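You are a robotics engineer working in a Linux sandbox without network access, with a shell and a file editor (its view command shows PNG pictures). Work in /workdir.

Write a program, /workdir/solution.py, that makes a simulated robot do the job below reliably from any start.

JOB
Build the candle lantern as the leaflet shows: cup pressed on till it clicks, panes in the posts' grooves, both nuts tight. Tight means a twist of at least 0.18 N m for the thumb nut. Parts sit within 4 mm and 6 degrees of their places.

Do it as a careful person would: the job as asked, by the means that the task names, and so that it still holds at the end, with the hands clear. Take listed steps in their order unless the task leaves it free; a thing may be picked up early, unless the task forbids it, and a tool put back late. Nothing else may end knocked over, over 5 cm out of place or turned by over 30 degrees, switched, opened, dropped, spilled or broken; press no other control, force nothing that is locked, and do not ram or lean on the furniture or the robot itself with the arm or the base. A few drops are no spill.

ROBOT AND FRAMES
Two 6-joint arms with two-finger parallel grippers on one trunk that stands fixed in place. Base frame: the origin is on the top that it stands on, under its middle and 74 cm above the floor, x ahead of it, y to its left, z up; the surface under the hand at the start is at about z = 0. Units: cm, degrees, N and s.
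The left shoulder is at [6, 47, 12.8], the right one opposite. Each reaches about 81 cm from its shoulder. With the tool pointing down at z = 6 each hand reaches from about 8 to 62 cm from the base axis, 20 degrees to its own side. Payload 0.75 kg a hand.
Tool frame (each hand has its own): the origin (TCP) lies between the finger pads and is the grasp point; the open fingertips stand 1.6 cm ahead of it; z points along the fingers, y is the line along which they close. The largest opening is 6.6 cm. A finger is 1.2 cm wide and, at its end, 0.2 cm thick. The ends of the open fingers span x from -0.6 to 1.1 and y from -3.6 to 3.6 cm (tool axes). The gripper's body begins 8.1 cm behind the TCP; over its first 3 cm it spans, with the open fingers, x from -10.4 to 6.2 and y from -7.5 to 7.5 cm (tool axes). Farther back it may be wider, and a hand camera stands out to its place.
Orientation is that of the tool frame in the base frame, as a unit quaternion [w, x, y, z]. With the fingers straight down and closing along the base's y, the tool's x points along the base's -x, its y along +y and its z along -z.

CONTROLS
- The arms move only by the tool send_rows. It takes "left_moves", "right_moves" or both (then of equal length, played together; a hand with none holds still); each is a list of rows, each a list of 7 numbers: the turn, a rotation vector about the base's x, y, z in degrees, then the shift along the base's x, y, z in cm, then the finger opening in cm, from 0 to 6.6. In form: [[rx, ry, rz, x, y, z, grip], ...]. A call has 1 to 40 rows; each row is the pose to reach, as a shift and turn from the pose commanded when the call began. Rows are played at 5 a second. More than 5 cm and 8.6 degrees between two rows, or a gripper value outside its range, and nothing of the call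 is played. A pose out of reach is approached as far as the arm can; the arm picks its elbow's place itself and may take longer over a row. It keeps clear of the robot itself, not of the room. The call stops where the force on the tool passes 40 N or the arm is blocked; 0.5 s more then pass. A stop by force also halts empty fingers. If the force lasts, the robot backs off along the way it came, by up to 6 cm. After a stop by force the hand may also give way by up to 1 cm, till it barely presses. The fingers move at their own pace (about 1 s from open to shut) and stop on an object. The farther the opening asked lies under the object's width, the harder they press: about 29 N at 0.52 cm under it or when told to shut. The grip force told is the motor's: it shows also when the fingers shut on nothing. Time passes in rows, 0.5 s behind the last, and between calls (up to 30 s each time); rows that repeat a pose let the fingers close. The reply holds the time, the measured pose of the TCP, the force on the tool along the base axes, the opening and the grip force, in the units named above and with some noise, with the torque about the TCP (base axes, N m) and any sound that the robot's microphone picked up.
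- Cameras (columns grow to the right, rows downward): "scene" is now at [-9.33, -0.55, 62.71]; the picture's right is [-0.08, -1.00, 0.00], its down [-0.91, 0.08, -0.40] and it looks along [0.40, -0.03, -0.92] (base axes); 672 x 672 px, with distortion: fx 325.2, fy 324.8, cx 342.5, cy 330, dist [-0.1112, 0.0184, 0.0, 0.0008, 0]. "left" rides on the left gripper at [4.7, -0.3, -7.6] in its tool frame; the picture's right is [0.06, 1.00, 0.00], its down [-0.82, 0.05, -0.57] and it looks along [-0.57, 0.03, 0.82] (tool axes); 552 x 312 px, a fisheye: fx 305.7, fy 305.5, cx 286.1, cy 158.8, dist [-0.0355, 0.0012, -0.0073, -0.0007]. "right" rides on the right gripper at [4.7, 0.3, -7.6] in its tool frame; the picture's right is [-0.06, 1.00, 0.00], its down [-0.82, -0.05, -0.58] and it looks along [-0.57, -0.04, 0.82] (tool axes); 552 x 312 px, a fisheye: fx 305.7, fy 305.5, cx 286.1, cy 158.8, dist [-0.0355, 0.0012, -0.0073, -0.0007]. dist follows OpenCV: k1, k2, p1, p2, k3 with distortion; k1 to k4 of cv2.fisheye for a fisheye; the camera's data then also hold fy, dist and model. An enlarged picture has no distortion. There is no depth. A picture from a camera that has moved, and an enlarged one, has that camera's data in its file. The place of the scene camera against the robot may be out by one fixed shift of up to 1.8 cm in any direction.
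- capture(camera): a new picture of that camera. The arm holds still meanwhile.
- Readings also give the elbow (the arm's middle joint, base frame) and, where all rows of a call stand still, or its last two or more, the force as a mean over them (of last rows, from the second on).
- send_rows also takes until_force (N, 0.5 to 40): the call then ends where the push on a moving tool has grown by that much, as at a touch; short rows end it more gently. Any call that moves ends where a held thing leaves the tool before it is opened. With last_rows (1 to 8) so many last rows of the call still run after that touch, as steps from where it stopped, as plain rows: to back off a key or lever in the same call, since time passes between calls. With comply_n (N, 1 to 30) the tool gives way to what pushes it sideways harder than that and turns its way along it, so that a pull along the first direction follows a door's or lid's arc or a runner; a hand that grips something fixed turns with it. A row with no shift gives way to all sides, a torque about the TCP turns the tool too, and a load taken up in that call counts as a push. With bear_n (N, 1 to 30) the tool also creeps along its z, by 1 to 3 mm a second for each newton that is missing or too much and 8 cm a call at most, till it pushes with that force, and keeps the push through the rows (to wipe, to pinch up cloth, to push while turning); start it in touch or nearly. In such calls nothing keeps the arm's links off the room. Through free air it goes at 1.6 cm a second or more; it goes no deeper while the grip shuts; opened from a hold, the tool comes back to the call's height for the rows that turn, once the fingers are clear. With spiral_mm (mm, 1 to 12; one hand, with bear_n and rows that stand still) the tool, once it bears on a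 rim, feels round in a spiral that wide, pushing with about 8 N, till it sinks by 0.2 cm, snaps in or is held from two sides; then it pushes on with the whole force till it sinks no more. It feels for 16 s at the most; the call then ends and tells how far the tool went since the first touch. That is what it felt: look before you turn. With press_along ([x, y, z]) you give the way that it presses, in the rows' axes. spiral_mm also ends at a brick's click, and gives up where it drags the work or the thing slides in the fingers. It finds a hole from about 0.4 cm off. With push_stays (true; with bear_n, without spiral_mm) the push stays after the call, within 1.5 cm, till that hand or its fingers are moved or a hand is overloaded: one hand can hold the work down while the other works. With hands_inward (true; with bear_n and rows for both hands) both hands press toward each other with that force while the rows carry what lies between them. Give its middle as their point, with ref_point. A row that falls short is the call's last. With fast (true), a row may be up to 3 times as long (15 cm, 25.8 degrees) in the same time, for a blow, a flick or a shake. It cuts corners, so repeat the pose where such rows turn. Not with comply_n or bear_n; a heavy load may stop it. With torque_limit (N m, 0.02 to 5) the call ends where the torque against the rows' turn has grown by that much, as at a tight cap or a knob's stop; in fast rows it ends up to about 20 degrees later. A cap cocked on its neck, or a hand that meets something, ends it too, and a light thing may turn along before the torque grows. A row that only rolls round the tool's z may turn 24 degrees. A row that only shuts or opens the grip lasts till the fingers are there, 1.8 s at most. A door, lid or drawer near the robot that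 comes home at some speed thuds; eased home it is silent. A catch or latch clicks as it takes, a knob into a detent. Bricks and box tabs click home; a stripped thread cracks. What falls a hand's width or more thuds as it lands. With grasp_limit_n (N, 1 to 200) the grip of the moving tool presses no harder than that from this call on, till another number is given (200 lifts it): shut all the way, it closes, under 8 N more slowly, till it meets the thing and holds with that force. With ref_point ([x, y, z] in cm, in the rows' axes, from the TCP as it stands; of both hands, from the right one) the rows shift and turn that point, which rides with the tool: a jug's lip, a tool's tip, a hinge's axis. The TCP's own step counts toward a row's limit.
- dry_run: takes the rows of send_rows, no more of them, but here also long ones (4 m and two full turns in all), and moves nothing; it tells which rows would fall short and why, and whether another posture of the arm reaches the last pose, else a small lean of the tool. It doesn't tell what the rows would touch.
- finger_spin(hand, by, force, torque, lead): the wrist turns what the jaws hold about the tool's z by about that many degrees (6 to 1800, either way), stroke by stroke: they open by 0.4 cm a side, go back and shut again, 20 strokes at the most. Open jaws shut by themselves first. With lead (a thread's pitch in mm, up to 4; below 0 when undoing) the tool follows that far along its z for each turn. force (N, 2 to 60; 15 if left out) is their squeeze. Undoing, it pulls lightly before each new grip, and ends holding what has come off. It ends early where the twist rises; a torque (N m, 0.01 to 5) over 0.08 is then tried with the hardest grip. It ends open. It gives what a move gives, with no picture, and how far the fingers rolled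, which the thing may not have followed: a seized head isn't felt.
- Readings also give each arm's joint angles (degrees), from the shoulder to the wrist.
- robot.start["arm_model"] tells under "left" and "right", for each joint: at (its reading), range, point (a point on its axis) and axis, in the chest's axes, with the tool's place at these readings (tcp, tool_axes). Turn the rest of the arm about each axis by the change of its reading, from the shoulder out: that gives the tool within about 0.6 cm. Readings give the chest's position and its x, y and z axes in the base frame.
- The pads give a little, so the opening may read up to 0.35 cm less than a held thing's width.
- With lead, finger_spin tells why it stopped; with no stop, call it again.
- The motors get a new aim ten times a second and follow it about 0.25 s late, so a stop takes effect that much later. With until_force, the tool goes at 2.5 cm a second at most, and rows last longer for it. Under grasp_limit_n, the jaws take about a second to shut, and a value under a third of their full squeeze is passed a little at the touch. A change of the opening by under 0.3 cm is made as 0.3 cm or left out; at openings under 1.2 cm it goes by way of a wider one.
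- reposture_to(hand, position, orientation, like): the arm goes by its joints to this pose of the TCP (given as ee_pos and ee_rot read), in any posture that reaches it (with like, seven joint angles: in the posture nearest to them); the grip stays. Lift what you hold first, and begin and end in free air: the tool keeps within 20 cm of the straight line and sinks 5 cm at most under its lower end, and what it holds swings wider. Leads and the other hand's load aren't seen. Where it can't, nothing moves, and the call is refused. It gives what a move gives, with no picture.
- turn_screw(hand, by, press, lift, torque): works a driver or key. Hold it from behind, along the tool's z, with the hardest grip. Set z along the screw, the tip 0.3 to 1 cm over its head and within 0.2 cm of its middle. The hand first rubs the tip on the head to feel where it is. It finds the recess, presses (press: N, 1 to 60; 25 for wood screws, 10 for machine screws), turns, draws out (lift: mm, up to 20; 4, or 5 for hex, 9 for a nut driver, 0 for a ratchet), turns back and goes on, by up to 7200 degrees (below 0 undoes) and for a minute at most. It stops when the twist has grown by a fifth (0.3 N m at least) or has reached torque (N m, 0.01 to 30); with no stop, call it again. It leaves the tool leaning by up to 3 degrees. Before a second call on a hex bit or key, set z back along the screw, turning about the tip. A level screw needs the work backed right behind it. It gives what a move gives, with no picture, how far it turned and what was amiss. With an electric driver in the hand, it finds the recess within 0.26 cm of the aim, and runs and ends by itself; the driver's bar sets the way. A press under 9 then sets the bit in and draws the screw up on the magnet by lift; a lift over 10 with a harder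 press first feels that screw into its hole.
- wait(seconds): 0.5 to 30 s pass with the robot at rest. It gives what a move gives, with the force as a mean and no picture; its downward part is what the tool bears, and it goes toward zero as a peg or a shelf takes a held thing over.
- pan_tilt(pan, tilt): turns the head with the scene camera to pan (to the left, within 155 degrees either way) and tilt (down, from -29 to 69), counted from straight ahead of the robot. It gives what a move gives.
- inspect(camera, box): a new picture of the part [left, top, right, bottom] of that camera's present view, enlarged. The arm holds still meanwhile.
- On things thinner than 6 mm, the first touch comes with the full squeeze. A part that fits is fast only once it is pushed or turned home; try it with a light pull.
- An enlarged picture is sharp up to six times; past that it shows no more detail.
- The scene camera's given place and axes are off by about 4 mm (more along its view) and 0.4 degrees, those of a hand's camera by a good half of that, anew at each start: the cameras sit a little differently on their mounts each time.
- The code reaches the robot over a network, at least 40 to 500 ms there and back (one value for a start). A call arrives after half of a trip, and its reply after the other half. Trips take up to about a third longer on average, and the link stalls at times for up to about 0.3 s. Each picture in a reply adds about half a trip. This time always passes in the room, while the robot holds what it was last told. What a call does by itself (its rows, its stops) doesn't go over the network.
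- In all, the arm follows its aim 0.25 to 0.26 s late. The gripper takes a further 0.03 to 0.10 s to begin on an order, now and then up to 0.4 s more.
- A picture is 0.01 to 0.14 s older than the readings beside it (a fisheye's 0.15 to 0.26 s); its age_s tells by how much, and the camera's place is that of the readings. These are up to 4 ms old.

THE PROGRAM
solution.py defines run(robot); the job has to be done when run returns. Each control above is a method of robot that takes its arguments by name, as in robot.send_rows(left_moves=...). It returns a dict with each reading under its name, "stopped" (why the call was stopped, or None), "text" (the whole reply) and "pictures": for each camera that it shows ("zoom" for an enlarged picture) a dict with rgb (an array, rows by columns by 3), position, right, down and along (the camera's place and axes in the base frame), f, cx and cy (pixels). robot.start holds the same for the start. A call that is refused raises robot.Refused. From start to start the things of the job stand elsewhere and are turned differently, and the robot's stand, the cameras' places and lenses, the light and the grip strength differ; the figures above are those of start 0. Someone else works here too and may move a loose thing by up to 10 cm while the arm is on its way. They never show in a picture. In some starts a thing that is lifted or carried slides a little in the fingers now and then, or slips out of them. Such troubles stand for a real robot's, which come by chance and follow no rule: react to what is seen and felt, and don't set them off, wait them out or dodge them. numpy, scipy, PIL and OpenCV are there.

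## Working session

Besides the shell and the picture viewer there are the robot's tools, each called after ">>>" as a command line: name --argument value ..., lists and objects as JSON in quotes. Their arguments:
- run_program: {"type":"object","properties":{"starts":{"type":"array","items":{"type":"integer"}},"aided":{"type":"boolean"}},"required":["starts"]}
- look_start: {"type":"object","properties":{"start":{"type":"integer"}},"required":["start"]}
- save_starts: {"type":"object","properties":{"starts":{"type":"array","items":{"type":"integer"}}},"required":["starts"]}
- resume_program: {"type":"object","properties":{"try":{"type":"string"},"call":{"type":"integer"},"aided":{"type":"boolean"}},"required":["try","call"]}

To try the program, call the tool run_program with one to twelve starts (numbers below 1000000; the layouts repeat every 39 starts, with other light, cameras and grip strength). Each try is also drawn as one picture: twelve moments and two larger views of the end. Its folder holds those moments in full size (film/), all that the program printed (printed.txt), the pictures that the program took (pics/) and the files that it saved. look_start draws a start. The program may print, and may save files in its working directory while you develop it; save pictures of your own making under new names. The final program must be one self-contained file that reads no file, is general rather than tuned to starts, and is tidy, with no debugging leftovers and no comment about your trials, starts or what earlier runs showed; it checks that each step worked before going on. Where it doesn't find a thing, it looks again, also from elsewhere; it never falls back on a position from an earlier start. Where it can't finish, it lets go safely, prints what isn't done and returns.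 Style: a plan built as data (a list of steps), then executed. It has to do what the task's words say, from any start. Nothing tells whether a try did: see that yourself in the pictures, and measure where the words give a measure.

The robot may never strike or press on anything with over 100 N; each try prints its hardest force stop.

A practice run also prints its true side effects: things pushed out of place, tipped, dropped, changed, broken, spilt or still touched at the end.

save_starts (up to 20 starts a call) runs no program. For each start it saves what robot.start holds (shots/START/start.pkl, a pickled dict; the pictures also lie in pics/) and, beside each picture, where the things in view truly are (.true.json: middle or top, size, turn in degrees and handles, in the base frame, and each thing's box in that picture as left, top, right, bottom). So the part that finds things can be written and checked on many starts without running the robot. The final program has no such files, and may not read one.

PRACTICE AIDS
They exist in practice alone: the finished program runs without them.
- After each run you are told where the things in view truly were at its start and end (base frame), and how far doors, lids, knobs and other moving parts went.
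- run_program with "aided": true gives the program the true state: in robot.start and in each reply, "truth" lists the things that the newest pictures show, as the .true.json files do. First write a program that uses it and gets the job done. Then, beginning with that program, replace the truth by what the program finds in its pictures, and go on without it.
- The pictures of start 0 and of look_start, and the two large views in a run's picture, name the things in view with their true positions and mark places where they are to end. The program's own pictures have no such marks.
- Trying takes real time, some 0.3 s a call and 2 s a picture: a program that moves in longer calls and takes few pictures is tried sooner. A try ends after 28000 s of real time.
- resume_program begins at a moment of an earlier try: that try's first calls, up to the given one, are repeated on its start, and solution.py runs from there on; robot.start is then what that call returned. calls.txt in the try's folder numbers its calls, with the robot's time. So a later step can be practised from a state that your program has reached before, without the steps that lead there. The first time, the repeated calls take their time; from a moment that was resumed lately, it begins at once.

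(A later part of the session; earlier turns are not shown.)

```bash
cd /workdir; cat src/k_move.py
```

```text
# ---------------------------------------------------------------- moving parts about

TILTS = (0, 15, -15, 30, -30, 42)
LEANS = (0, 6, -6, 12, -12)
LANTERN = lantern_shape()


class Way:
    """How a part gets somewhere: by which arm, with which pose of the tool on it, and to which pose."""

    def __init__(self, cost, part, arm, grip, goal):
        self.cost, self.part, self.arm, self.grip, self.goal = cost, part, arm, grip, goal


def cheapest(ways):
    return min((way for way in ways if way and way.cost < np.inf), key=lambda way: way.cost, default=None)


class Mover(Workshop):

    def grip_cost(self, space, kind, tool, rise):
        """How awkward it is to have the tool at a part, and to come and go there; infinite where it cannot be."""
        postures = []
        if abs(tool[2, 1]) > 0.12 or apply(tool, space.hand.cloud)[:, 2].min() < 0.1:
            return np.inf
        for frame in (tool, kind.clear_of(tool), shifted(tool, rise * Z)):
            postures.append(space.linkage.solve(frame))
            if postures[-1] is None or abs(postures[-1][5] - postures[0][5]) > 45:
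                return np.inf
        clearance = min(space.clearance(joints, table=False) for joints in postures)
        if clearance < 0.2:
            return np.inf
        return 1 / clearance + (postures[0][5] / 180)**2 + (postures[0][3] / 45)**2

    def way(self, part, goal, rise=2.5, tilts=LEANS):
        """The best way to take a part from where it stands to goal, turned any way that looks the same."""
        kind, ways = part.kind, []
        for arm in self.arms:
            space, costs = self.space(arm, [part, *self.arm_bodies()], opening=kind.opening), {}

            def cost(tool, height):
                key = (np.round(tool, 2) + 0.0).tobytes()
                if key not in costs:
                    costs[key] = self.grip_cost(space, kind, tool, height)
                return costs[key]

            for tilt in tilts:
                for grip in kind.grips(tilt):
                    taking = cost(part.pose @ grip, self.lift_for(part)) + (tilt / 20)**2
                    for turn in np.arange(0, 360, kind.period) if taking < np.inf else ():
                        turned = goal @ flat(0, 0, turn)
                        ways.append(Way(taking + cost(turned @ grip, rise), part, arm, grip, turned))
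                if cheapest(way for way in ways if way.arm is arm):
                    break
        return cheapest(ways)

    def takes(self, arm, part, frame, site):
        """Whether an arm could take a part at this pose from straight above, with the lantern built at a site."""
        space = self.space(arm, [part, *self.arm_bodies(), *self.family(self.base)],
                           [Body("lantern", LANTERN, site)], opening=part.kind.opening)
        return any(self.grip_cost(space, part.kind, frame @ grip, 2.5) < 1.5 for grip in part.kind.grips(0))

    def gets_at(self, part, also=()):
        """Whether some hand can take a part where it stands, also among further things."""
        spaces = [self.space(arm, [part, *self.arm_bodies()], also, opening=part.kind.opening) for arm in self.arms]
        return any(self.grip_cost(space, part.kind, part.pose @ grip, 2.5) < np.inf
                   for tilt in TILTS for space in spaces for grip in part.kind.grips(tilt))

    def lift_for(self, part):
        return 2.5 if part.parent is None else 3.5

    # ------------------------------------------------------------ taking and letting go

    def spot(self, arm, part, shift):
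        """Look with an arm's camera at a part that stands on the table or in a rack."""
        if part.parent is None:
            bodies, loose = self.family(part), [on_table(part, shift, 4 * shift)]
        else:
            bodies, loose = [part, part.parent], [Loose(part, 0.05, 1.0), on_table(part.parent, shift / 2, shift)]
        view = self.sight.view(arm)
        if not self.sight.measure(arm, [view], bodies, loose):
            raise Trouble(f"the {part.name} is not where it was")
        if part.kind is CORNER_POST and self.sight.find_grooves(view, part):
            raise Trouble("the post's grooves face another way")

    def hover(self, arm, tools):
        """Go to the first of these poses that is in reach and clear of things."""
        self.park(self.other(arm))
        space = self.space(arm)
        postures = [arm.linkage.solve(tool, Linkage.STRETCH + 0.4) for tool in tools]
        self.go(arm, next((joints for joints in postures if space.clearance(joints) > 0.5), postures[-1]))

    def pick(self, way):
        part, arm, grip = way.part, way.arm, way.grip
        kind, rig = part.kind, self.rig
        arm.opening = kind.opening
        self.hover(arm, [kind.clear_of(part.pose @ grip, spare) for spare in (4.5, 3.0, 1.8, 0.8)])
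        self.spot(arm, part, 0.6)
        rig.slide(arm, kind.clear_of(part.pose @ grip, 0.5))
        rig.settle(arm, kind.clear_of(part.pose @ grip, 0.5), within=0.15)
        self.spot(arm, part, 0.15)
        tool = part.pose @ grip
        rig.slide(arm, tool @ pose(-0.8 * Z), 1.0)
        if rig.creep(arm, tool, step=0.4, way=tool[:3, 2]) > 0.4:
            raise Trouble(f"the fingers do not get round the {part.name}")
        rig.settle(arm, tool, within=0.1)
        self.close_on(arm, part, grip)

    def close_on(self, arm, part, grip):
        """Shut the fingers on a part, and lift it."""
        kind, rig = part.kind, self.rig
        rig.grip([arm], 0.0)
        if not kind.width * 0.7 - 0.12 < arm.width < kind.width + 0.3:
            raise Trouble(f"the fingers missed the {part.name}")
        lift, held_at = self.lift_for(part), pose(kind.point)
        slack = offset(inv(arm.hand.pose) @ part.pose @ grip @ held_at, held_at) * [1, 0, 1, 0, 1, 0]
        part.grip, part.home = grip, (part.parent, part.local)
        part.parent, arm.held = arm.hand, part
        part.local = moved(held_at, slack) @ inv(held_at) @ inv(grip)
        rig.slide(arm, shifted(arm.hand.pose, lift * Z), 0.8)

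    def in_hand(self, arm, slack=1.0):
        """The held part, as loose as the fingers leave it."""
        part = arm.held
        pivot = apply(inv(part.local), part.kind.point)
        return Loose(part, np.array([0.15, 0.04, 0.15]) * slack, np.array([0.4, 1.5, 0.4]) * slack, pivot,
                     arm.hand.pose[:3, :3])

    def sunk(self, part):
        """How far a held part has slid down from where it was gripped."""
        return (apply(inv(part.local), part.kind.point) - apply(part.grip, part.kind.point))[2]

    def look_in_hand(self, arm):
        """Find how the held part lies in the fingers, where it may have slid down, swung or sagged."""
        part, pivot = arm.held, pose(arm.held.kind.point)
        points, first, down = outline_points([part]), part.local, -part.pose[2, :3]
        views = [self.sight.view(arm), self.sight.view(None, np.r_[points, points - part.kind.overlap * Z])]
        places = [first @ pose(drop * down) for drop in np.arange(0, part.kind.overlap, 0.9) - self.sunk(part)]
        quality = self.sight.likeliest(views, part, places, lambda: self.in_hand(arm, 2.5))
        best = part.local
        for swing in [angle * side * axis for angle in (9, 18) for axis in (Y, X * 0.7) for side in (1, -1)]:
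            if quality > 0.66:
                break
            places = [pivot @ pose(axes=rot(swing)) @ inv(pivot) @ best @ pose(drop * down) for drop in (0, 1.2, -1.2)]
            quality = self.sight.likeliest(views, part, [part.local, *places], lambda: self.in_hand(arm, 2.5))
        log('INHAND', part.name, 'sunk %.2f' % self.sunk(part), offset(part.local, first), round(quality, 2))
        if quality < 0.4:
            part.local = first
            raise Trouble(f"the {part.name} is not to be seen in the fingers")

    def bring(self, arm, goal):
        """Take the held part near a goal, with room under it in case it slides, and look how it lies."""
        part, sag = arm.held, arm.held.kind.overlap - self.sunk(arm.held) - 0.8
        self.park(self.other(arm))
        inward = unit((arm.linkage.shoulder - goal[:3, 3]) * [1, 1, 0])
        for room in (max(sag, 1.5), 0.0):
            space = self.space(arm, sag=room)
            postures = (arm.linkage.solve(shifted(goal, aside * inward + rise * Z) @ inv(part.local))
                        for aside in range(0, 21, 4) for rise in (room + 1.5, room + 0.5, room / 2, 0.0))
            try:
                route = space.route(next(joints for joints in postures if space.clearance(joints) > 1.2))
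            except (Trouble, StopIteration):
                continue
            self.rig.travel({arm: route}, 3.5)
            break
        self.look_in_hand(arm)

    def lower(self, arm, goal):
        """Bring the held part down at goal till it rests there."""
        part = arm.held

        def tool(height):
            return shifted(goal, height * Z) @ inv(part.local)

        self.bring(arm, shifted(goal, 3.5 * Z))
        self.hover(arm, [tool(3.5), tool(2.5)])
        self.rig.creep(arm, tool(0.8), part.local[:3, 3], 1.0)
        self.rig.creep(arm, tool(-1.0), part.local[:3, 3], 0.25)

    def release(self, arm, parent=None):
        part = arm.held
        part.attach(parent)
        arm.held = None
        self.rig.grip([arm], part.kind.opening)
        self.rig.slide(arm, part.kind.clear_of(arm.hand.pose), 1.0)

    def put_down(self, arm, goal):
        part = arm.held
        self.lower(arm, goal)
        self.release(arm)
        part.pose = shifted(goal, (part.place - goal[:3, 3]) * [1, 1, 0])
        self.spot(arm, part, 0.4)

    def grip_anew(self, arm):
        """Stand the held part on the table, and slide the eased fingers back to where they had gripped it."""
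        part, rig, space = arm.held, self.rig, self.space(arm, [arm.held])
        spots = (spot @ part.kind.resting(np.eye(3)) for spot in self.free_spots(part, arm))
        spot = next((spot for spot in spots if all(self.grip_cost(space, part.kind, spot @ grip, 3.5) < 3
                                                   for grip in (part.grip, inv(part.local)))), None)
        if spot is None:
            raise Trouble(f"there is no room to grip the {part.name} anew")
        self.lower(arm, spot)
        tool = part.pose @ part.grip
        rig.grip([arm], 0.0, grasp_limit_n=1.5)
        try:
            rig.creep(arm, tool, step=0.4)
        finally:
            rig.grip([arm], 0.0, grasp_limit_n=200)
        part.local = inv(part.grip)
        rig.slide(arm, shifted(arm.hand.pose, 2.5 * Z), 0.8)

    # ------------------------------------------------------------ making room

    def free_spots(self, part, arm, keep_out=()):
        """Poses on the table where a part is in nobody's way and within an arm's easy reach, nearest first."""
        middle = 0.44 * self.other(self.glazier()).pedestal.place + 0.56 * self.glazier().pedestal.place + 10 * X
        places = np.mgrid[8:52:2.0, -50:50:2.0, 0:1].reshape(3, -1).T
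        reach = arm.linkage.stretch(places + (part.kind.height + 4) * Z)
        easy = (reach < 57.5) & (length((places - arm.linkage.shoulder)[:, :2]) > 24)
        crowding = (17 + part.shape.bounds[1][0] / 1.5 - length(places - middle)).clip(0)
        costs = length(places - part.place) + 8 * crowding + 3 * (reach - 53).clip(0)
        others = [(thing.shape.block_around if isinstance(thing, Part) else thing.shape, thing.pose)
                  for thing in self.things if thing not in (part, *self.arm_bodies())]
        others += [(BASE.shape.block_around, frame) for frame in keep_out]
        for place in places[easy][np.argsort(costs[easy])]:
            for turn in [0] if part.kind.round else (0, 45, 90, 135):
                frame = flat(*place[:2], yaw_of(part.pose) + turn)
                if self.sight.over_table(place, 8) and all(gap(part.shape.block_around, frame, *other) > 2.9
                                                           for other in others):
                    yield frame

    def shift(self, part, arm, keep_out=()):
        """Move a part to a free spot at which an arm can take it; keep_out are poses that the base will pass."""
        ways, tried = [], []
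        for goal in self.free_spots(part, arm, keep_out):
            if (all(length(goal[:3, 3] - place) > 3.5 for place in tried)
                    and self.takes(arm, part, goal, keep_out[-1] if keep_out else self.base.pose)):
                tried.append(goal[:3, 3])
                ways.append(self.way(part, goal, tilts=TILTS))
                if len(tried) == 20 or (cheapest(ways) and cheapest(ways).cost < 2 + len(tried) / 3):
                    break
        way = cheapest(ways)
        if not way:
            raise Trouble(f"there is no way to move the {part.name}")
        log('SHIFT', part.name, way.arm.side, round(way.cost, 1), part.place[:2].round(), way.goal[:2, 3])
        self.pick(way)
        self.put_down(way.arm, way.goal)

    def tipping_grips(self, space, part, frame, lean, after):
        """The grips on a part at a pose that suit a turn from one lean to another, each with its cost."""
        tilts = [side * ((lean + after) / 2 + more) for more in (0, 14, -14) for side in (1, -1)]
        for tool in (frame @ grip for tilt in tilts for grip in part.kind.grips(tilt)):
            if abs(tool[2, 1]) < 0.1:
                tool = shifted(tool, np.clip(0.2 - apply(tool, space.hand.cloud)[:, 2].min(), 0, 0.7) * Z)
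                cost = self.grip_cost(space, part.kind, tool, 2.5) + 1 + tool[2, 2]
                if cost < np.inf:
                    yield cost, inv(frame) @ tool

    def tippings(self, arm, part, lean, after):
        """Ways for an arm to take a part that lies at a lean, and to put it down at another."""
        space = self.space(arm, [part, *self.arm_bodies()], opening=part.kind.opening)
        spots = list(islice(self.free_spots(part, arm), 0, 100, 20))
        grips = sorted(self.tipping_grips(space, part, part.pose, lean, after), key=lambda item: item[0])
        for (taking, grip), turn in product(grips[:6], {lean - after, after - lean}):
            axes = part.pose[:3, :3] @ rot(turn * grip[:3, 1])
            if abs(lean_of(axes) - after) < 5 and axes[2] @ grip[:3, 2] < -0.4:
                for spot, yaw in product(spots, range(0, 360, 45)):
                    goal = flat(*spot[:2, 3], yaw) @ part.kind.resting(axes)
                    cost = taking + self.grip_cost(space, part.kind, goal @ grip, 3.5)
                    if after and cost < 6:
                        onward = self.tipping_grips(space, part, goal, after, part.kind.next_lean(after))
                        cost += next(onward, [6])[0]
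                    yield Way(cost + 6 * (after == lean) + 6 * (cost >= 6), part, arm, grip, goal)

    def stand_up(self, part):
        """Right a fallen part: it is gripped aslant and put down slanting the other way, if need be after a turn."""
        for _ in range(4):
            lean = min(part.kind.leans, key=lambda lean: abs(lean - lean_of(part.pose)))
            way = cheapest(way for arm in self.arms for after in (part.kind.next_lean(lean), lean)
                           for way in self.tippings(arm, part, lean, after))
            if not way:
                break
            log('STAND', part.name, way.arm.side, round(way.cost, 1), lean, lean_of(way.goal).round(), part.place, way.goal[:3, 3])
            self.pick(way)
            self.put_down(way.arm, way.goal)
            if not part.fallen():
                return
        raise Trouble(f"there is no way to stand the {part.name} up")

    def put_back(self, arm):
        parent, local = arm.held.home
        self.lower(arm, local if parent is None else parent.pose @ local)
        self.release(arm, parent)

    # ------------------------------------------------------------ moving the base

    def look_at_base(self, arm):
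        views = [self.sight.view(None, outline_points([self.base]))] + ([self.sight.view(arm)] if arm else [])
        if not self.sight.measure(arm, views, self.family(self.base), [on_table(self.base, 0.4, 1.5)]):
            raise Trouble("the base is not where it should be")

    def carry_base(self, carry):
        rig, base = self.rig, self.base
        for arm in self.arms:
            arm.opening = 3.0
            self.go(arm, arm.linkage.solve(carry.tool(arm, base.pose) @ pose(-5.5 * Z)))
            self.look_at_base(arm)
        for arm in self.arms:
            self.look_at_base(arm)
            rig.slide(arm, carry.tool(arm, base.pose))
            rig.settle(arm, carry.tool(arm, base.pose), within=0.1)
        rig.grip(self.arms, 0.0)
        if any(abs(arm.width - 0.5) > 0.3 for arm in self.arms):
            raise Trouble("the fingers missed a rod")
        poses, paths = carry.poses, {}
        for arm in self.arms:
            slack = inv(carry.tool(arm, poses[0])) @ arm.hand.pose
            paths[arm] = [arm.linkage.solve(carry.tool(arm, frame) @ slack, 60) for frame in poses[1:]]
            if any(joints is None for joints in paths[arm]):
                raise Trouble(f"the {arm.side} hand does not reach")
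        for leg, stride, end in ((slice(1), 0.5, 1), (slice(1, -1), 1.2, -2), (slice(-1, None), 0.4, -1)):
            rig.travel({arm: path[leg] for arm, path in paths.items()}, stride)
            base.pose = poses[end]
        rig.travel({arm: path[-1:] for arm, path in paths.items()})
        rig.grip(self.arms, 3.0)
        rig.travel({arm: [arm.linkage.solve(arm.hand.pose @ pose(-5.5 * Z))] for arm in self.arms}, 1.0)
        self.look_at_base(None)


class Carry:
    """A way for both hands to carry the base, each by the top of a rod, to another site."""

    HOLDS = sorted(product((0, -25, 25), (35, 22, 52, 68)), key=lambda hold: abs(hold[0]) / 2 + abs(hold[1] - 35))

    def __init__(self, shop, site, side, turn, lift, turning):
        self.shop, self.site, self.turn, self.lift = shop, site, turn, lift
        self.sides, self.holds = dict(zip(shop.arms, (side, -side))), {}
        start, (early, late) = shop.base.pose, turning
        shift = site[:3, 3] - start[:3, 3]
        shares = np.linspace(0, 1, int(length(shift) / 2.5 + abs(turn) / 10) + 2)
        high = [moved(start, np.r_[shift * share + lift * Z, turn * np.clip((share - early) / (late - early), 0, 1) * Z])
                for share in shares]
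        self.poses = [start, *high, shifted(high[-1], -lift * Z)]

    @classmethod
    def options(cls, shop, site):
        """The left hand takes the rod that ends up on its side."""
        turns = [(side, yaw_of(site) % 180 - 90 - wrap(yaw_of(shop.base.pose) - 90 * side)) for side in (1, -1)]
        for lift, (side, turn), turning in product((1.5, 3.5, 6.0), sorted(turns, key=lambda item: abs(item[1])),
                                                   ((0, 1), (0.5, 1), (0, 0.5))):
            if abs(turn) < 130:
                yield cls(shop, site, side, turn, lift, turning)

    def tool(self, arm, base_pose, hold=None):
        """The tool at its rod; a hold is the fingers' heading against the arm's own, and their tilt."""
        place, (heading, tilt) = apply(base_pose, (self.sides[arm] * ROD, 0, ROD_TOP - 1.5)), hold or self.holds[arm]
        return pose(place, hand_down(bearing_of(arm, place) + heading, tilt)) @ pose((-PAD, 0, -0.2))

    def in_the_way(self):
        """The things that the base would come too near."""
        shop, found = self.shop, []
        for thing in shop.things:
            if thing not in shop.arm_bodies() and not thing.rides_on(shop.base):
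                gaps = [gap(BASE.shape, frame, thing.shape, thing.pose) for frame in self.poses]
                if gaps[-1] < 1.3 or min(gaps[2:-1]) < min(1.2, gaps[1] - 0.05):
                    found.append(thing)
        return found

    def tracks(self, arm, without):
        """The holds that an arm can keep all the way, each with the poses of its tool."""
        shop, load, ends = self.shop, self.shop.family(self.shop.base), [self.poses[0], self.poses[-1]]
        space = shop.space(arm, [*load, *without, *shop.arm_bodies()], opening=3.0)
        for hold in self.HOLDS:
            tools = ([self.tool(arm, frame, hold) @ pose(-5.5 * Z) for frame in ends]
                     + [self.tool(arm, frame, hold) for frame in self.poses])
            if (all(arm.linkage.allowed(arm.linkage.joints_told(tool, 57.5), 8) for tool in tools)
                    and all(gap(space.hand, tool, part.shape, frame @ part.local) > 0.5
                            for frame, tool in zip(ends + self.poses, tools) for part in load[1:])
                    and all(space.clearance(arm.linkage.solve(tool)) > 1.0 for tool in tools)):
                yield hold, tools

    def find_holds(self, without):
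        """Choose holds with which the hands keep clear of each other; gives whether there are any."""
        hand, (left, right) = hand_shape(3.0), self.shop.arms
        for (one, tools), (other, others) in product(*[islice(self.tracks(arm, without), 5) for arm in (left, right)]):
            if all(gap(hand, a, hand, b) > 1.5 for a, b in zip(tools, others)):
                self.holds = {left: one, right: other}
                return True
        return False
```

```bash
cd /workdir; cat src/l_build.py
```

```text
# ---------------------------------------------------------------- building

class Seat:
    """A part's place on the base, and the heights over it at which the part has to find its way in."""

    def __init__(self, name, kind, frame, entries, guides=(), thread=0.0):
        self.name, self.kind, self.frame, self.entries = name, kind, frame, entries
        self.thread = thread  # how far over the seat a thread may stop the part
        self.guides = guides  # other seats, each with a point of its part that leads into this one
        self.part, self.turn = None, np.eye(4)
        self.swing = None     # of a nut: the hand's heading on the base, and the roll that it has room for
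        self.rise = entries[0] + 1.0

    def stretch(self, arm, sites):
        """How far an arm has to stretch over the seat, with the base at a site or at each of many."""
        height = self.kind.depth + max(self.rise, self.kind.overlap + 0.8)
        points = np.c_[apply(self.frame, self.kind.points) + height * Z, np.ones(len(self.kind.points))]
        return arm.linkage.stretch(np.swapaxes(sites @ points.T, -1, -2)[..., :3]).min(-1)


PROBES = 0.09 * np.array([(0, 0, 0), (0, 0, 0), (0, 1, 0), (0, -1, 0), (1, 0, 0), (-1, 0, 0), (1, 1, 0), (-1, -1, 0)])
TIGHT = 0.23  # the twist, in N m and with the wrist's friction, that a tight nut resists
FIRM = 0.28   # the twist that a nut is given, if the fingers do not slip first
SHORT = 0.09  # how far over the strap a nut waits for the other
AJAR = 3.4    # the opening in which the fingers go back round a nut


def movable(thing):
    return isinstance(thing, Part) and thing.kind in SMALL and thing.parent is None


class Builder(Mover):

    def __init__(self, robot):
        super().__init__(robot)
        self.seated, self.stopped_over = [], False
        self.under_way = None, None, None  # the arm, the seat and the part

    def spare(self, kind):
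        """The known parts of a kind that are not built in yet."""
        return [part for part in self.parts(kind) if part not in self.seated]

    def lift_for(self, part):
        if part.parent is self.base:
            return max(2.5, {GLASS: 18.0, CORNER_POST: 5.0}.get(part.kind, 0) - part.place[2])
        return super().lift_for(part)

    # ------------------------------------------------------------ a site for the base

    def arms_for(self, seat, site=None):
        """The arms that reach a seat at a site and, for a part that cannot stand on the table, also its rack."""
        racked = [part for part in self.spare(seat.kind) if part.parent in self.parts(POST_RACK, PANE_RACK)]
        return [arm for arm in self.arms if (site is None or seat.stretch(arm, site) < Linkage.STRETCH)
                and all(arm.linkage.stretch(part.place + 12 * Z) < 62 for part in racked)]

    def site_costs(self, sites, seats):
        """For each site: how hard the arms must stretch, and how many parts would have to change hands."""
        costs = np.zeros(len(sites))
        for seat in seats:
            parts, options = self.spare(seat.kind), [np.full(len(sites), np.inf)]
            for arm in self.arms_for(seat):
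                stretch = seat.stretch(arm, sites)
                strain = np.where((stretch > 35) & (stretch < 58.7), 0.4 * (stretch - 57.5).clip(0), np.inf)
                handed = parts and all(arm.linkage.stretch(part.place + 6 * Z) > 58 for part in parts)
                options.append(strain + bool(handed) * (3.0 if seat.kind is TOP_FRAME else 1.2))
            costs += np.min(options, 0)
        return costs

    def reaches(self, site, seats):
        """Whether the hands have room at all these seats with the base at a site."""
        start, self.base.pose = self.base.pose, site
        loose = [part for part in self.parts() if part.kind in SMALL and part.parent is None]
        try:
            for seat in seats:
                tools = [site @ seat.frame @ flat(0, 0, turn) @ grip for grip in seat.kind.grips(0)
                         for turn in ([0] if len(seat.kind.holds) > 4 else np.arange(0, 360, seat.kind.period))]
                spaces = [self.space(arm, loose + self.arm_bodies(), opening=seat.kind.opening)
                          for arm in self.arms_for(seat, site)]
                if not any(self.grip_cost(space, seat.kind, tool, seat.rise) < np.inf for space in spaces for tool in tools):
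                    return False
            return True
        finally:
            self.base.pose = start

    def sites(self, seats):
        """Sites from which the seats can be filled, those that make the least work first."""
        others = [thing for thing in self.things if thing not in self.arm_bodies() and not thing.rides_on(self.base)]
        grid = np.mgrid[16:42:1.5, -24:24:1.0, 15:180:15].reshape(3, -1).T
        costs = self.site_costs(np.array([flat(*site) for site in grid]), seats)
        costs += (length(grid[:, :2] - self.base.place[:2]) / 100 + (19 - grid[:, 0]).clip(0) / 10
                  + np.abs(wrap(grid[:, 2] - yaw_of(self.base.pose), 180)) / 400)
        for k, thing in product(np.flatnonzero(costs < np.inf), others):
            room = gap(BASE.shape, flat(*grid[k]), thing.shape, thing.pose) if costs[k] < np.inf else FAR
            costs[k] += (FAR - room) / 20 if room > (1.4 if movable(thing) else 2.5) else 1.0 if movable(thing) else np.inf
        taken = []
        for k in np.argsort(costs)[:np.sum(costs < np.inf)]:
            if all(length((grid[k] - other) * [1, 1, 0.1]) > 2.5 for other in taken):
                taken.append(grid[k])
                yield flat(*grid[k])

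    def best_carry(self, site, loose):
        """The carry to a site that needs the fewest of the loose parts cleared away: its cost, itself and those."""
        best = np.inf, None, None
        hemmed = [part for part in loose if length(part.place - site[:3, 3]) < 26
                  and not any(self.takes(arm, part, part.pose, site) for arm in self.arms)
                  and any(self.takes(arm, part, part.pose, flat(99, 0)) for arm in self.arms)]
        for carry in Carry.options(self, site):
            blocking = list(dict.fromkeys(carry.in_the_way() + hemmed))
            cost = len(blocking) + carry.lift / 5
            if cost < best[0] and set(blocking) <= set(loose) and carry.find_holds(blocking):
                best = cost, carry, blocking
        return best

    def choose_carry(self, sites, seats):
        """Of the first few sites that the base can be carried to, the best: cost, carry and what is in its way."""
        carries, loose = [], [part for part in self.parts() if movable(part) and self.gets_at(part)]
        for count, site in enumerate(sites):
            cost, carry, blocking = self.best_carry(site, loose) if self.reaches(site, seats) else (np.inf, None, None)
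            if carry:
                carries.append((cost + self.site_costs(site[None], seats)[0] + count / 20, carry, blocking))
            if len(carries) == 4 or count == 24:
                break
        return min(carries, key=lambda item: item[0], default=(np.inf, None, None))

    def place_base(self, seats):
        """Bring the base to where the hands can fill these seats from straight above, or to a stop on the way."""
        cost, carry, blocking = self.choose_carry(self.sites(seats), seats)
        stops = sorted((flat(*stop) for stop in product((20, 24, 28, 32), (-4, 1, 6, 11), (60, 90, 120))),
                       key=lambda stop: length(offset(stop, flat(25, 3, 80)) * [1, 1, 0, 0, 0, 0.2]))
        if cost > 5 and not self.stopped_over:
            self.stopped_over = True
            cost, carry, blocking = min((cost, carry, blocking), self.choose_carry(stops, []), key=lambda item: item[0])
        if not carry:
            raise Trouble("the base cannot be brought within reach")
        log('CARRY', round(cost, 1), carry.site[:2, 3], yaw_of(carry.site).round(), round(carry.turn), carry.lift, list(carry.holds.values()), [b.name for b in blocking])
        for part in sorted(blocking, key=lambda part: -part.kind.height):
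            wanted = [arm for seat in seats if seat.kind is part.kind for arm in self.arms_for(seat, carry.site)]
            nearest = min(wanted or [self.glazier()], key=lambda arm: length(part.place - arm.linkage.shoulder))
            self.shift(part, nearest, carry.poses)
        self.park()
        self.carry_base(carry)

    def make_room(self):
        """Move the tall parts that the posts would keep the hands from."""
        posts = Body("posts", rack_shape(SOCKET + 1.1, SOCKET + 1.1, BOARD + POST + TENON), self.base.pose)
        for part in self.parts(STRAP, HOOD):
            if not part.fallen() and not self.gets_at(part, [posts]) and self.gets_at(part):
                self.shift(part, self.glazier())

    # ------------------------------------------------------------ putting a part in

    def pose_of(self, seat):
        """A seat's pose in the room, shifted and turned along with the parts that lead into it."""
        frame = seat.frame
        if seat.guides:
            drawn = np.array([apply(guide.frame @ guide.turn, point) for guide, point in seat.guides])
            found = np.array([apply(guide.part.local, point) for guide, point in seat.guides])
            turn = np.degrees(np.cross(unit(drawn[1] - drawn[0]), unit(found[1] - found[0]))[2])
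            frame = moved(frame, np.r_[(found - drawn).mean(0)[:2], 0, 0, 0, turn])
        return self.base.pose @ frame @ seat.turn

    def shaky(self, parts):
        """Parts of the lantern, as loose as they sit in it."""
        play = {CORNER_POST: (0.03, 1.5), TOP_FRAME: (0.04, 0.2), HOOD: (0.05, 0.5), STRAP: (0.06, 0.4), NUT: (0.03, 0)}
        return [Loose(part, (shift, shift, 0.02), (0.1, 0.1, turn))
                for part in parts if part.kind in play for shift, turn in [play[part.kind]]]

    def work_views(self, arm, part):
        deck = self.deck if self.deck.parent is self.base else self.base
        return [self.sight.view(arm), self.sight.view(None, outline_points([part, deck]))]

    def look_at_work(self, arm, part, slack, views=None):
        """Fit a part, held or put in, and the lantern to pictures from the hand and from the head."""
        others = [other for other in self.family(self.base) if other is not part]
        views = views or self.work_views(arm, part)
        for _ in range(2):
            loose = [self.in_hand(arm, slack) if part is arm.held else Loose(part, 0.15 * slack, 1.5 * slack),
                     on_table(self.base, 0.15 * slack, 0.5 * slack), *self.shaky(others)]
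            if self.sight.measure(arm, views, [part, *others], loose, least=0.4, rest=0.4):
                return
            self.sight.measure(None, views, others, [on_table(self.base, 0.8, 3)])
        raise Trouble(f"the {part.name} or the lantern is not where it should be")

    def hardest(self, seats):
        """Of the seats that are still empty, the one that is hardest to reach."""
        return max((seat for seat in seats if seat.part is None), key=lambda seat: min(
            [seat.stretch(arm, self.base.pose) for arm in self.arms_for(seat)] or [0]))

    def take(self, way, seat):
        seat.turn = inv(self.base.pose @ seat.frame) @ way.goal
        self.under_way = way.arm, seat, way.part
        self.pick(way)

    def fetch(self, seats, stage):
        """Get a part for one of the seats into a hand that reaches that seat.

        Where no hand has a way, the base is stood elsewhere for the rest of the stage, or the part is brought nearer.
        """
        kind = seats[0].kind
        self.search(*LARGE, *[kind] * (not self.spare(kind)))
        for part in filter(Part.fallen, self.parts()):
            self.stand_up(part)
        self.stopped_over = False
        for _ in range(5):
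            seat, parts = self.hardest(seats), self.spare(kind)
            if not parts or self.missing(BASE):
                raise Trouble(f"no {kind.name if self.base in self.things else 'base'} is to be seen")
            way = cheapest(self.way(part, self.base.pose @ seat.frame, seat.rise) for part in parts)
            if way:
                log('WAY', seat.name, way.arm.side, round(way.cost, 1))
                return self.take(way, seat)
            rest = [seat for seat in stage if seat.part is None]
            if not self.reaches(self.base.pose, rest) and not any(part.kind is TOP_FRAME for part in self.seated):
                self.place_base(rest)
            elif self.arms_for(seat, self.base.pose) and parts[0].parent is None:
                self.shift(*min(product(parts, self.arms_for(seat, self.base.pose)),
                                key=lambda pair: pair[1].linkage.stretch(pair[0].place)))
        raise Trouble(f"there is no way to bring the {kind.name} to its seat")

    def insert(self, arm, seat):
        """Lower the held part through the seat's entries, feeling for them, until it rests."""
        rig, part = self.rig, arm.held

        def tool(height, shift=np.zeros(3)):
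            return self.pose_of(seat) @ pose(shift + height * Z) @ inv(part.local)

        for _ in range(3):
            self.bring(arm, self.pose_of(seat) @ pose(seat.rise * Z))
            reached = all(arm.linkage.solve(tool(height), Linkage.STRETCH + 0.4) is not None for height in (0, seat.rise))
            if reached and self.sunk(part) < 0.55 * part.kind.overlap:
                break
            self.grip_anew(arm)
        self.hover(arm, [tool(seat.rise + more) for more in (0.8, 0)])
        self.look_at_work(arm, part, 1.0)
        rig.slide(arm, tool(seat.entries[0] + 0.7), 0.5)
        for entry in seat.entries:
            for probe in PROBES:
                if rig.creep(arm, tool(entry + 0.5), part.local[:3, 3], 0.4) > 0.6:
                    raise Trouble(f"the {part.name} meets something on its way in")
                self.look_at_work(arm, part, 0.4)
                left = rig.creep(arm, tool(entry - 0.45, probe), part.local[:3, 3])
                log('entry', entry, left, offset(part.pose, self.pose_of(seat)))
                if left < 0.15:
                    break
                rig.slide(arm, tool(entry + 0.7), 0.5)
            else:
                raise Trouble(f"the {part.name} does not go in")
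        rig.creep(arm, tool(min(0.5 + seat.thread, entry - 0.4)), part.local[:3, 3], 0.8, 12)
        left = rig.creep(arm, tool(-0.6), part.local[:3, 3], 0.2)
        log('seated', left - 0.6, offset(part.pose, self.pose_of(seat)))

    def click_home(self, arm):
        """Press the held part down, harder and harder, till it clicks."""
        rig, joints = self.rig, arm.joints
        for force in (8, 13, 18, 22, 26, 29, 31):
            if "snap" in rig.heard or rig.push(arm, joints, force):
                break
            log('press', force, arm.force, arm.hand.place - arm.linkage.real(joints)[:3, 3], arm.joints - joints)
        rig.ease(arm)
        if "snap" not in rig.heard:
            raise Trouble(f"the {arm.held.name} does not click")

    def install(self, seats, stage):
        """Fill one of these seats; stage are all the seats that are filled with the base at one site."""
        arm, seat, part = self.under_way
        if part not in self.parts() or part.parent not in (self.base, arm.hand):
            self.under_way = None, None, None
            self.fetch(seats, stage)
        elif not arm.held and not self.sits(seat, part):
            way = self.way(part, self.base.pose @ seat.frame, seat.rise)
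            if not way:
                raise Trouble(f"there is no way to take the {part.name} out again")
            self.take(way, seat)
        arm, seat, part = self.under_way
        if arm.held:
            self.rig.heard = ""
            self.insert(arm, seat)
            if seat.kind is CUP:
                self.click_home(arm)
                part.pose = self.pose_of(seat)
            self.release(arm, self.base)
            views = self.work_views(arm, part)
            if not self.sits(seat, part):
                places = [part.local, inv(self.base.pose) @ self.pose_of(seat) @ pose(0.65 * seat.thread * Z)]
                self.sight.likeliest(views, part, places, lambda: Loose(part, 0.15, 1.5))
            self.look_at_work(arm, part, 1.0, views)
        log('DONE', seat.name, offset(part.pose, self.pose_of(seat)))
        if not self.sits(seat, part):
            raise Trouble(f"the {part.name} does not sit right")
        seat.part, self.under_way = part, (None, None, None)
        self.seated.append(part)

    def sits(self, seat, part, screwed=False):
        miss = offset(part.pose, self.pose_of(seat))
        miss[2] -= np.clip(miss[2], 0, 0 if screwed else seat.thread)
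        return length(miss[:3]) < 0.35 and length(miss[3:5] if part.kind.round else miss[3:]) < 5

    # ------------------------------------------------------------ screwing

    def roll_room(self, arm, seat):
        """The heading, on the base, in the middle of the widest roll that the hand has at a nut; and that roll."""
        place = apply(self.base.pose @ seat.frame, 2.2 * Z)
        space, bearing = self.space(arm, [seat.part, *self.arm_bodies()], opening=AJAR), bearing_of(arm, place)
        joints = arm.linkage.solve(pose(place, hand_down(bearing)))
        if joints is not None:
            rolls = np.arange(-160, 161, 5)
            room = np.array([space.clearance(joints + roll * np.eye(6)[5]) for roll in rolls])
            for span in (80, 70, 60, 50, 40):
                least = np.lib.stride_tricks.sliding_window_view(room, span // 5 + 1).min(1)
                if least.max() > 0.2:
                    return bearing - rolls[least.argmax()] - span / 2 - yaw_of(self.base.pose), span
        raise Trouble(f"the {arm.side} hand has no room to turn the {seat.name}")

    def nut_grip(self, seat, roll=0.0):
        return pose(seat.part.place + 2.0 * Z, hand_down(yaw_of(self.base.pose) + seat.swing[0] - roll))

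    def reach_nut(self, seat):
        """Bring the open fingers round a nut; gives the arm and its roll."""
        arm = min(self.arms, key=lambda arm: seat.stretch(arm, self.base.pose))
        seat.swing = seat.swing or self.roll_room(arm, seat)
        arm.opening = AJAR
        if length(arm.hand.place - self.nut_grip(seat)[:3, 3]) > 0.5:
            self.back_off(arm)
            self.hover(arm, [NUT.clear_of(self.nut_grip(seat), 1.5)])
            self.look_at_work(arm, seat.part, 1.0)
            self.rig.slide(arm, self.nut_grip(seat))
        return arm, seat.swing[1]

    def wind_up(self, arm, seat):
        """Centre the open fingers on a nut, at the start of their roll."""
        tool = self.nut_grip(seat, -seat.swing[1] / 2)
        self.rig.slide(arm, tool, 4.0)
        self.rig.settle(arm, tool)
        self.rig.ease(arm)

    def gap_under(self, seat):
        return apply(inv(self.deck.pose), seat.part.place)[2] - FRAME - FOOT

    def run_down(self, seat):
        """Run a nut down in quick strokes till it is just short of the strap."""
        arm, span = self.reach_nut(seat)
        stroke = [(0, 0.0), *[(span / 4, 0.0)] * 4, (0, 0.0), (0, AJAR), *[(-span / 4, AJAR)] * 4]
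        advance = PITCH * span / 360
        for _ in range(12):
            strokes = min(6, round((self.gap_under(seat) - SHORT) / advance))
            log('screw', seat.name, round(self.gap_under(seat), 2), span)
            if strokes < 2:
                return
            self.wind_up(arm, seat)
            for count in ((strokes + 1) // 2, strokes // 2):
                if self.rig.roll(arm, stroke * count + [(0, AJAR)] * 2):
                    raise Trouble(f"the {seat.name} does not turn freely")
            seat.part.local = shifted(seat.part.local, -strokes * advance * Z)
            self.look_at_work(arm, seat.part, 0.7)
        raise Trouble(f"the {seat.name} does not run down")

    def twist(self, arm, span, limit):
        """A stroke in steps, till the nut resists a twist of limit; gives the twist after each step."""
        felt, rolled = [0.0], 0
        while rolled < span and felt[-1] < limit:
            step = min(10 if felt[-1] > limit - 0.06 else 20, span - rolled)
            if self.rig.roll(arm, [(0, 0.0), (step, 0.0), (0, 0.0), (0, 0.0)]):
                raise Trouble("the fingers lose the nut")
            rolled += step
            felt.append(arm.moment[2])
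        log('   twist', limit, rolled, felt[1:], 'w', arm.width)
        self.rig.roll(arm, [(0, AJAR), *[(-rolled / 4, AJAR)] * 4, (0, AJAR), (0, AJAR)])
        return felt[1:]

    def screw_home(self, seat):
        """Tighten a nut; gives whether it was tight already."""
        (arm, span), peaks = self.reach_nut(seat), []
        for stroke in range(12):
            if stroke % 4 == 0:
                self.wind_up(arm, seat)
            felt = self.twist(arm, span, FIRM if stroke else TIGHT)
            if not stroke and max(felt[:2]) >= TIGHT:
                return True
            seat.part.local = shifted(seat.part.local, -np.clip(self.gap_under(seat), 0, PITCH * span / 360) * Z)
            peaks.append(max(felt))
            if stroke % 4 == 3:
                self.look_at_work(arm, seat.part, 0.7)
            if peaks[-1] >= FIRM or sum(peak >= TIGHT for peak in peaks) == 3:
                return False
        raise Trouble(f"the {seat.name} does not get tight")

    def tighten(self, seats):
        """Tighten the nuts by turns, as each eases the other, till one is found to be tight already."""
        for visit, seat in enumerate(seats * 4):
            if self.screw_home(seat) and visit:
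                return
        raise Trouble("the nuts do not stay tight")

    # ------------------------------------------------------------ trouble, and the end

    def back_off(self, arm):
        """Draw a hand out of the work: an empty one along its fingers, a full one upward."""
        if arm.held and arm.width < arm.held.kind.width * 0.5:
            self.forget(arm.held)
            arm.held.attach(None)
            arm.held = None
        if not arm.held and arm.opening < arm.width + 0.3 and arm.opening < WIDE:
            self.rig.grip([arm], min(arm.width + 1.0, WIDE))
        for _ in range(10):
            way = Z if arm.held else -arm.hand.pose[:3, 2]
            path = arm.line(shifted(arm.hand.pose, 2 * way))
            if path is None or self.space(arm).clearance(arm.joints) > 1.2:
                break
            self.rig.drive({arm: path}, 0.8)

    def look_below(self, part):
        """Look whether a part that has left the fingers has dropped back into its rack, or on into its seat."""
        (parent, local), (_, seat, taken), lost_at = part.home, self.under_way, part.pose
        places = [(parent, parent.pose @ local)] if parent else []
        if taken is part:
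            places += [(self.base, self.pose_of(seat) @ pose(height * Z)) for height in (0.65 * seat.thread, *seat.entries)]
        for part.parent, part.pose in places:
            if length((part.pose - lost_at)[:2, 3]) < 2 and self.sight.measure(
                    None, [self.sight.view(None, outline_points([part]))], [part], [Loose(part, 0.1, 1.5)]):
                self.things.append(part)
                return
        part.parent, part.pose = None, lost_at

    def regroup(self, afresh):
        """Draw the hands back and look round; a held part is put back to start afresh, or if it has no seat to go to."""
        for arm in self.arms:
            self.back_off(arm)
        self.park(*[arm for arm in self.arms if not arm.held])
        for part in self.missing():
            if part.home:
                self.look_below(part)
        if self.sight.table is not None:
            self.look_round()
        for arm in self.arms:
            if arm.held and (afresh or arm.held not in self.under_way):
                self.put_back(arm)

    def finish(self, seats):
        """Take the hands away, and see that each part sits where it belongs."""
        for arm in self.arms:
            self.back_off(arm)
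        self.park()
        parts = self.family(self.base)
        view = self.sight.view(None, outline_points(parts))
        fit = Fit([view], parts, [on_table(self.base, 0.3, 1), *self.shaky(parts)], self.sight.screens()).search()
        log('FINISH', [(part.name, round(fit.quality(part), 2), round(fit.seen[part])) for part in parts])
        if fit.quality() < self.sight.GOOD:
            raise Trouble("the lantern does not look right")
        for seat in seats:
            if not self.sits(seat, seat.part, screwed=True):
                raise Trouble(f"the {seat.name} does not sit right")

    def give_up(self):
        """Put what is held back where it was taken from, and take the hands away."""
        self.regroup(True)
        self.park()
```

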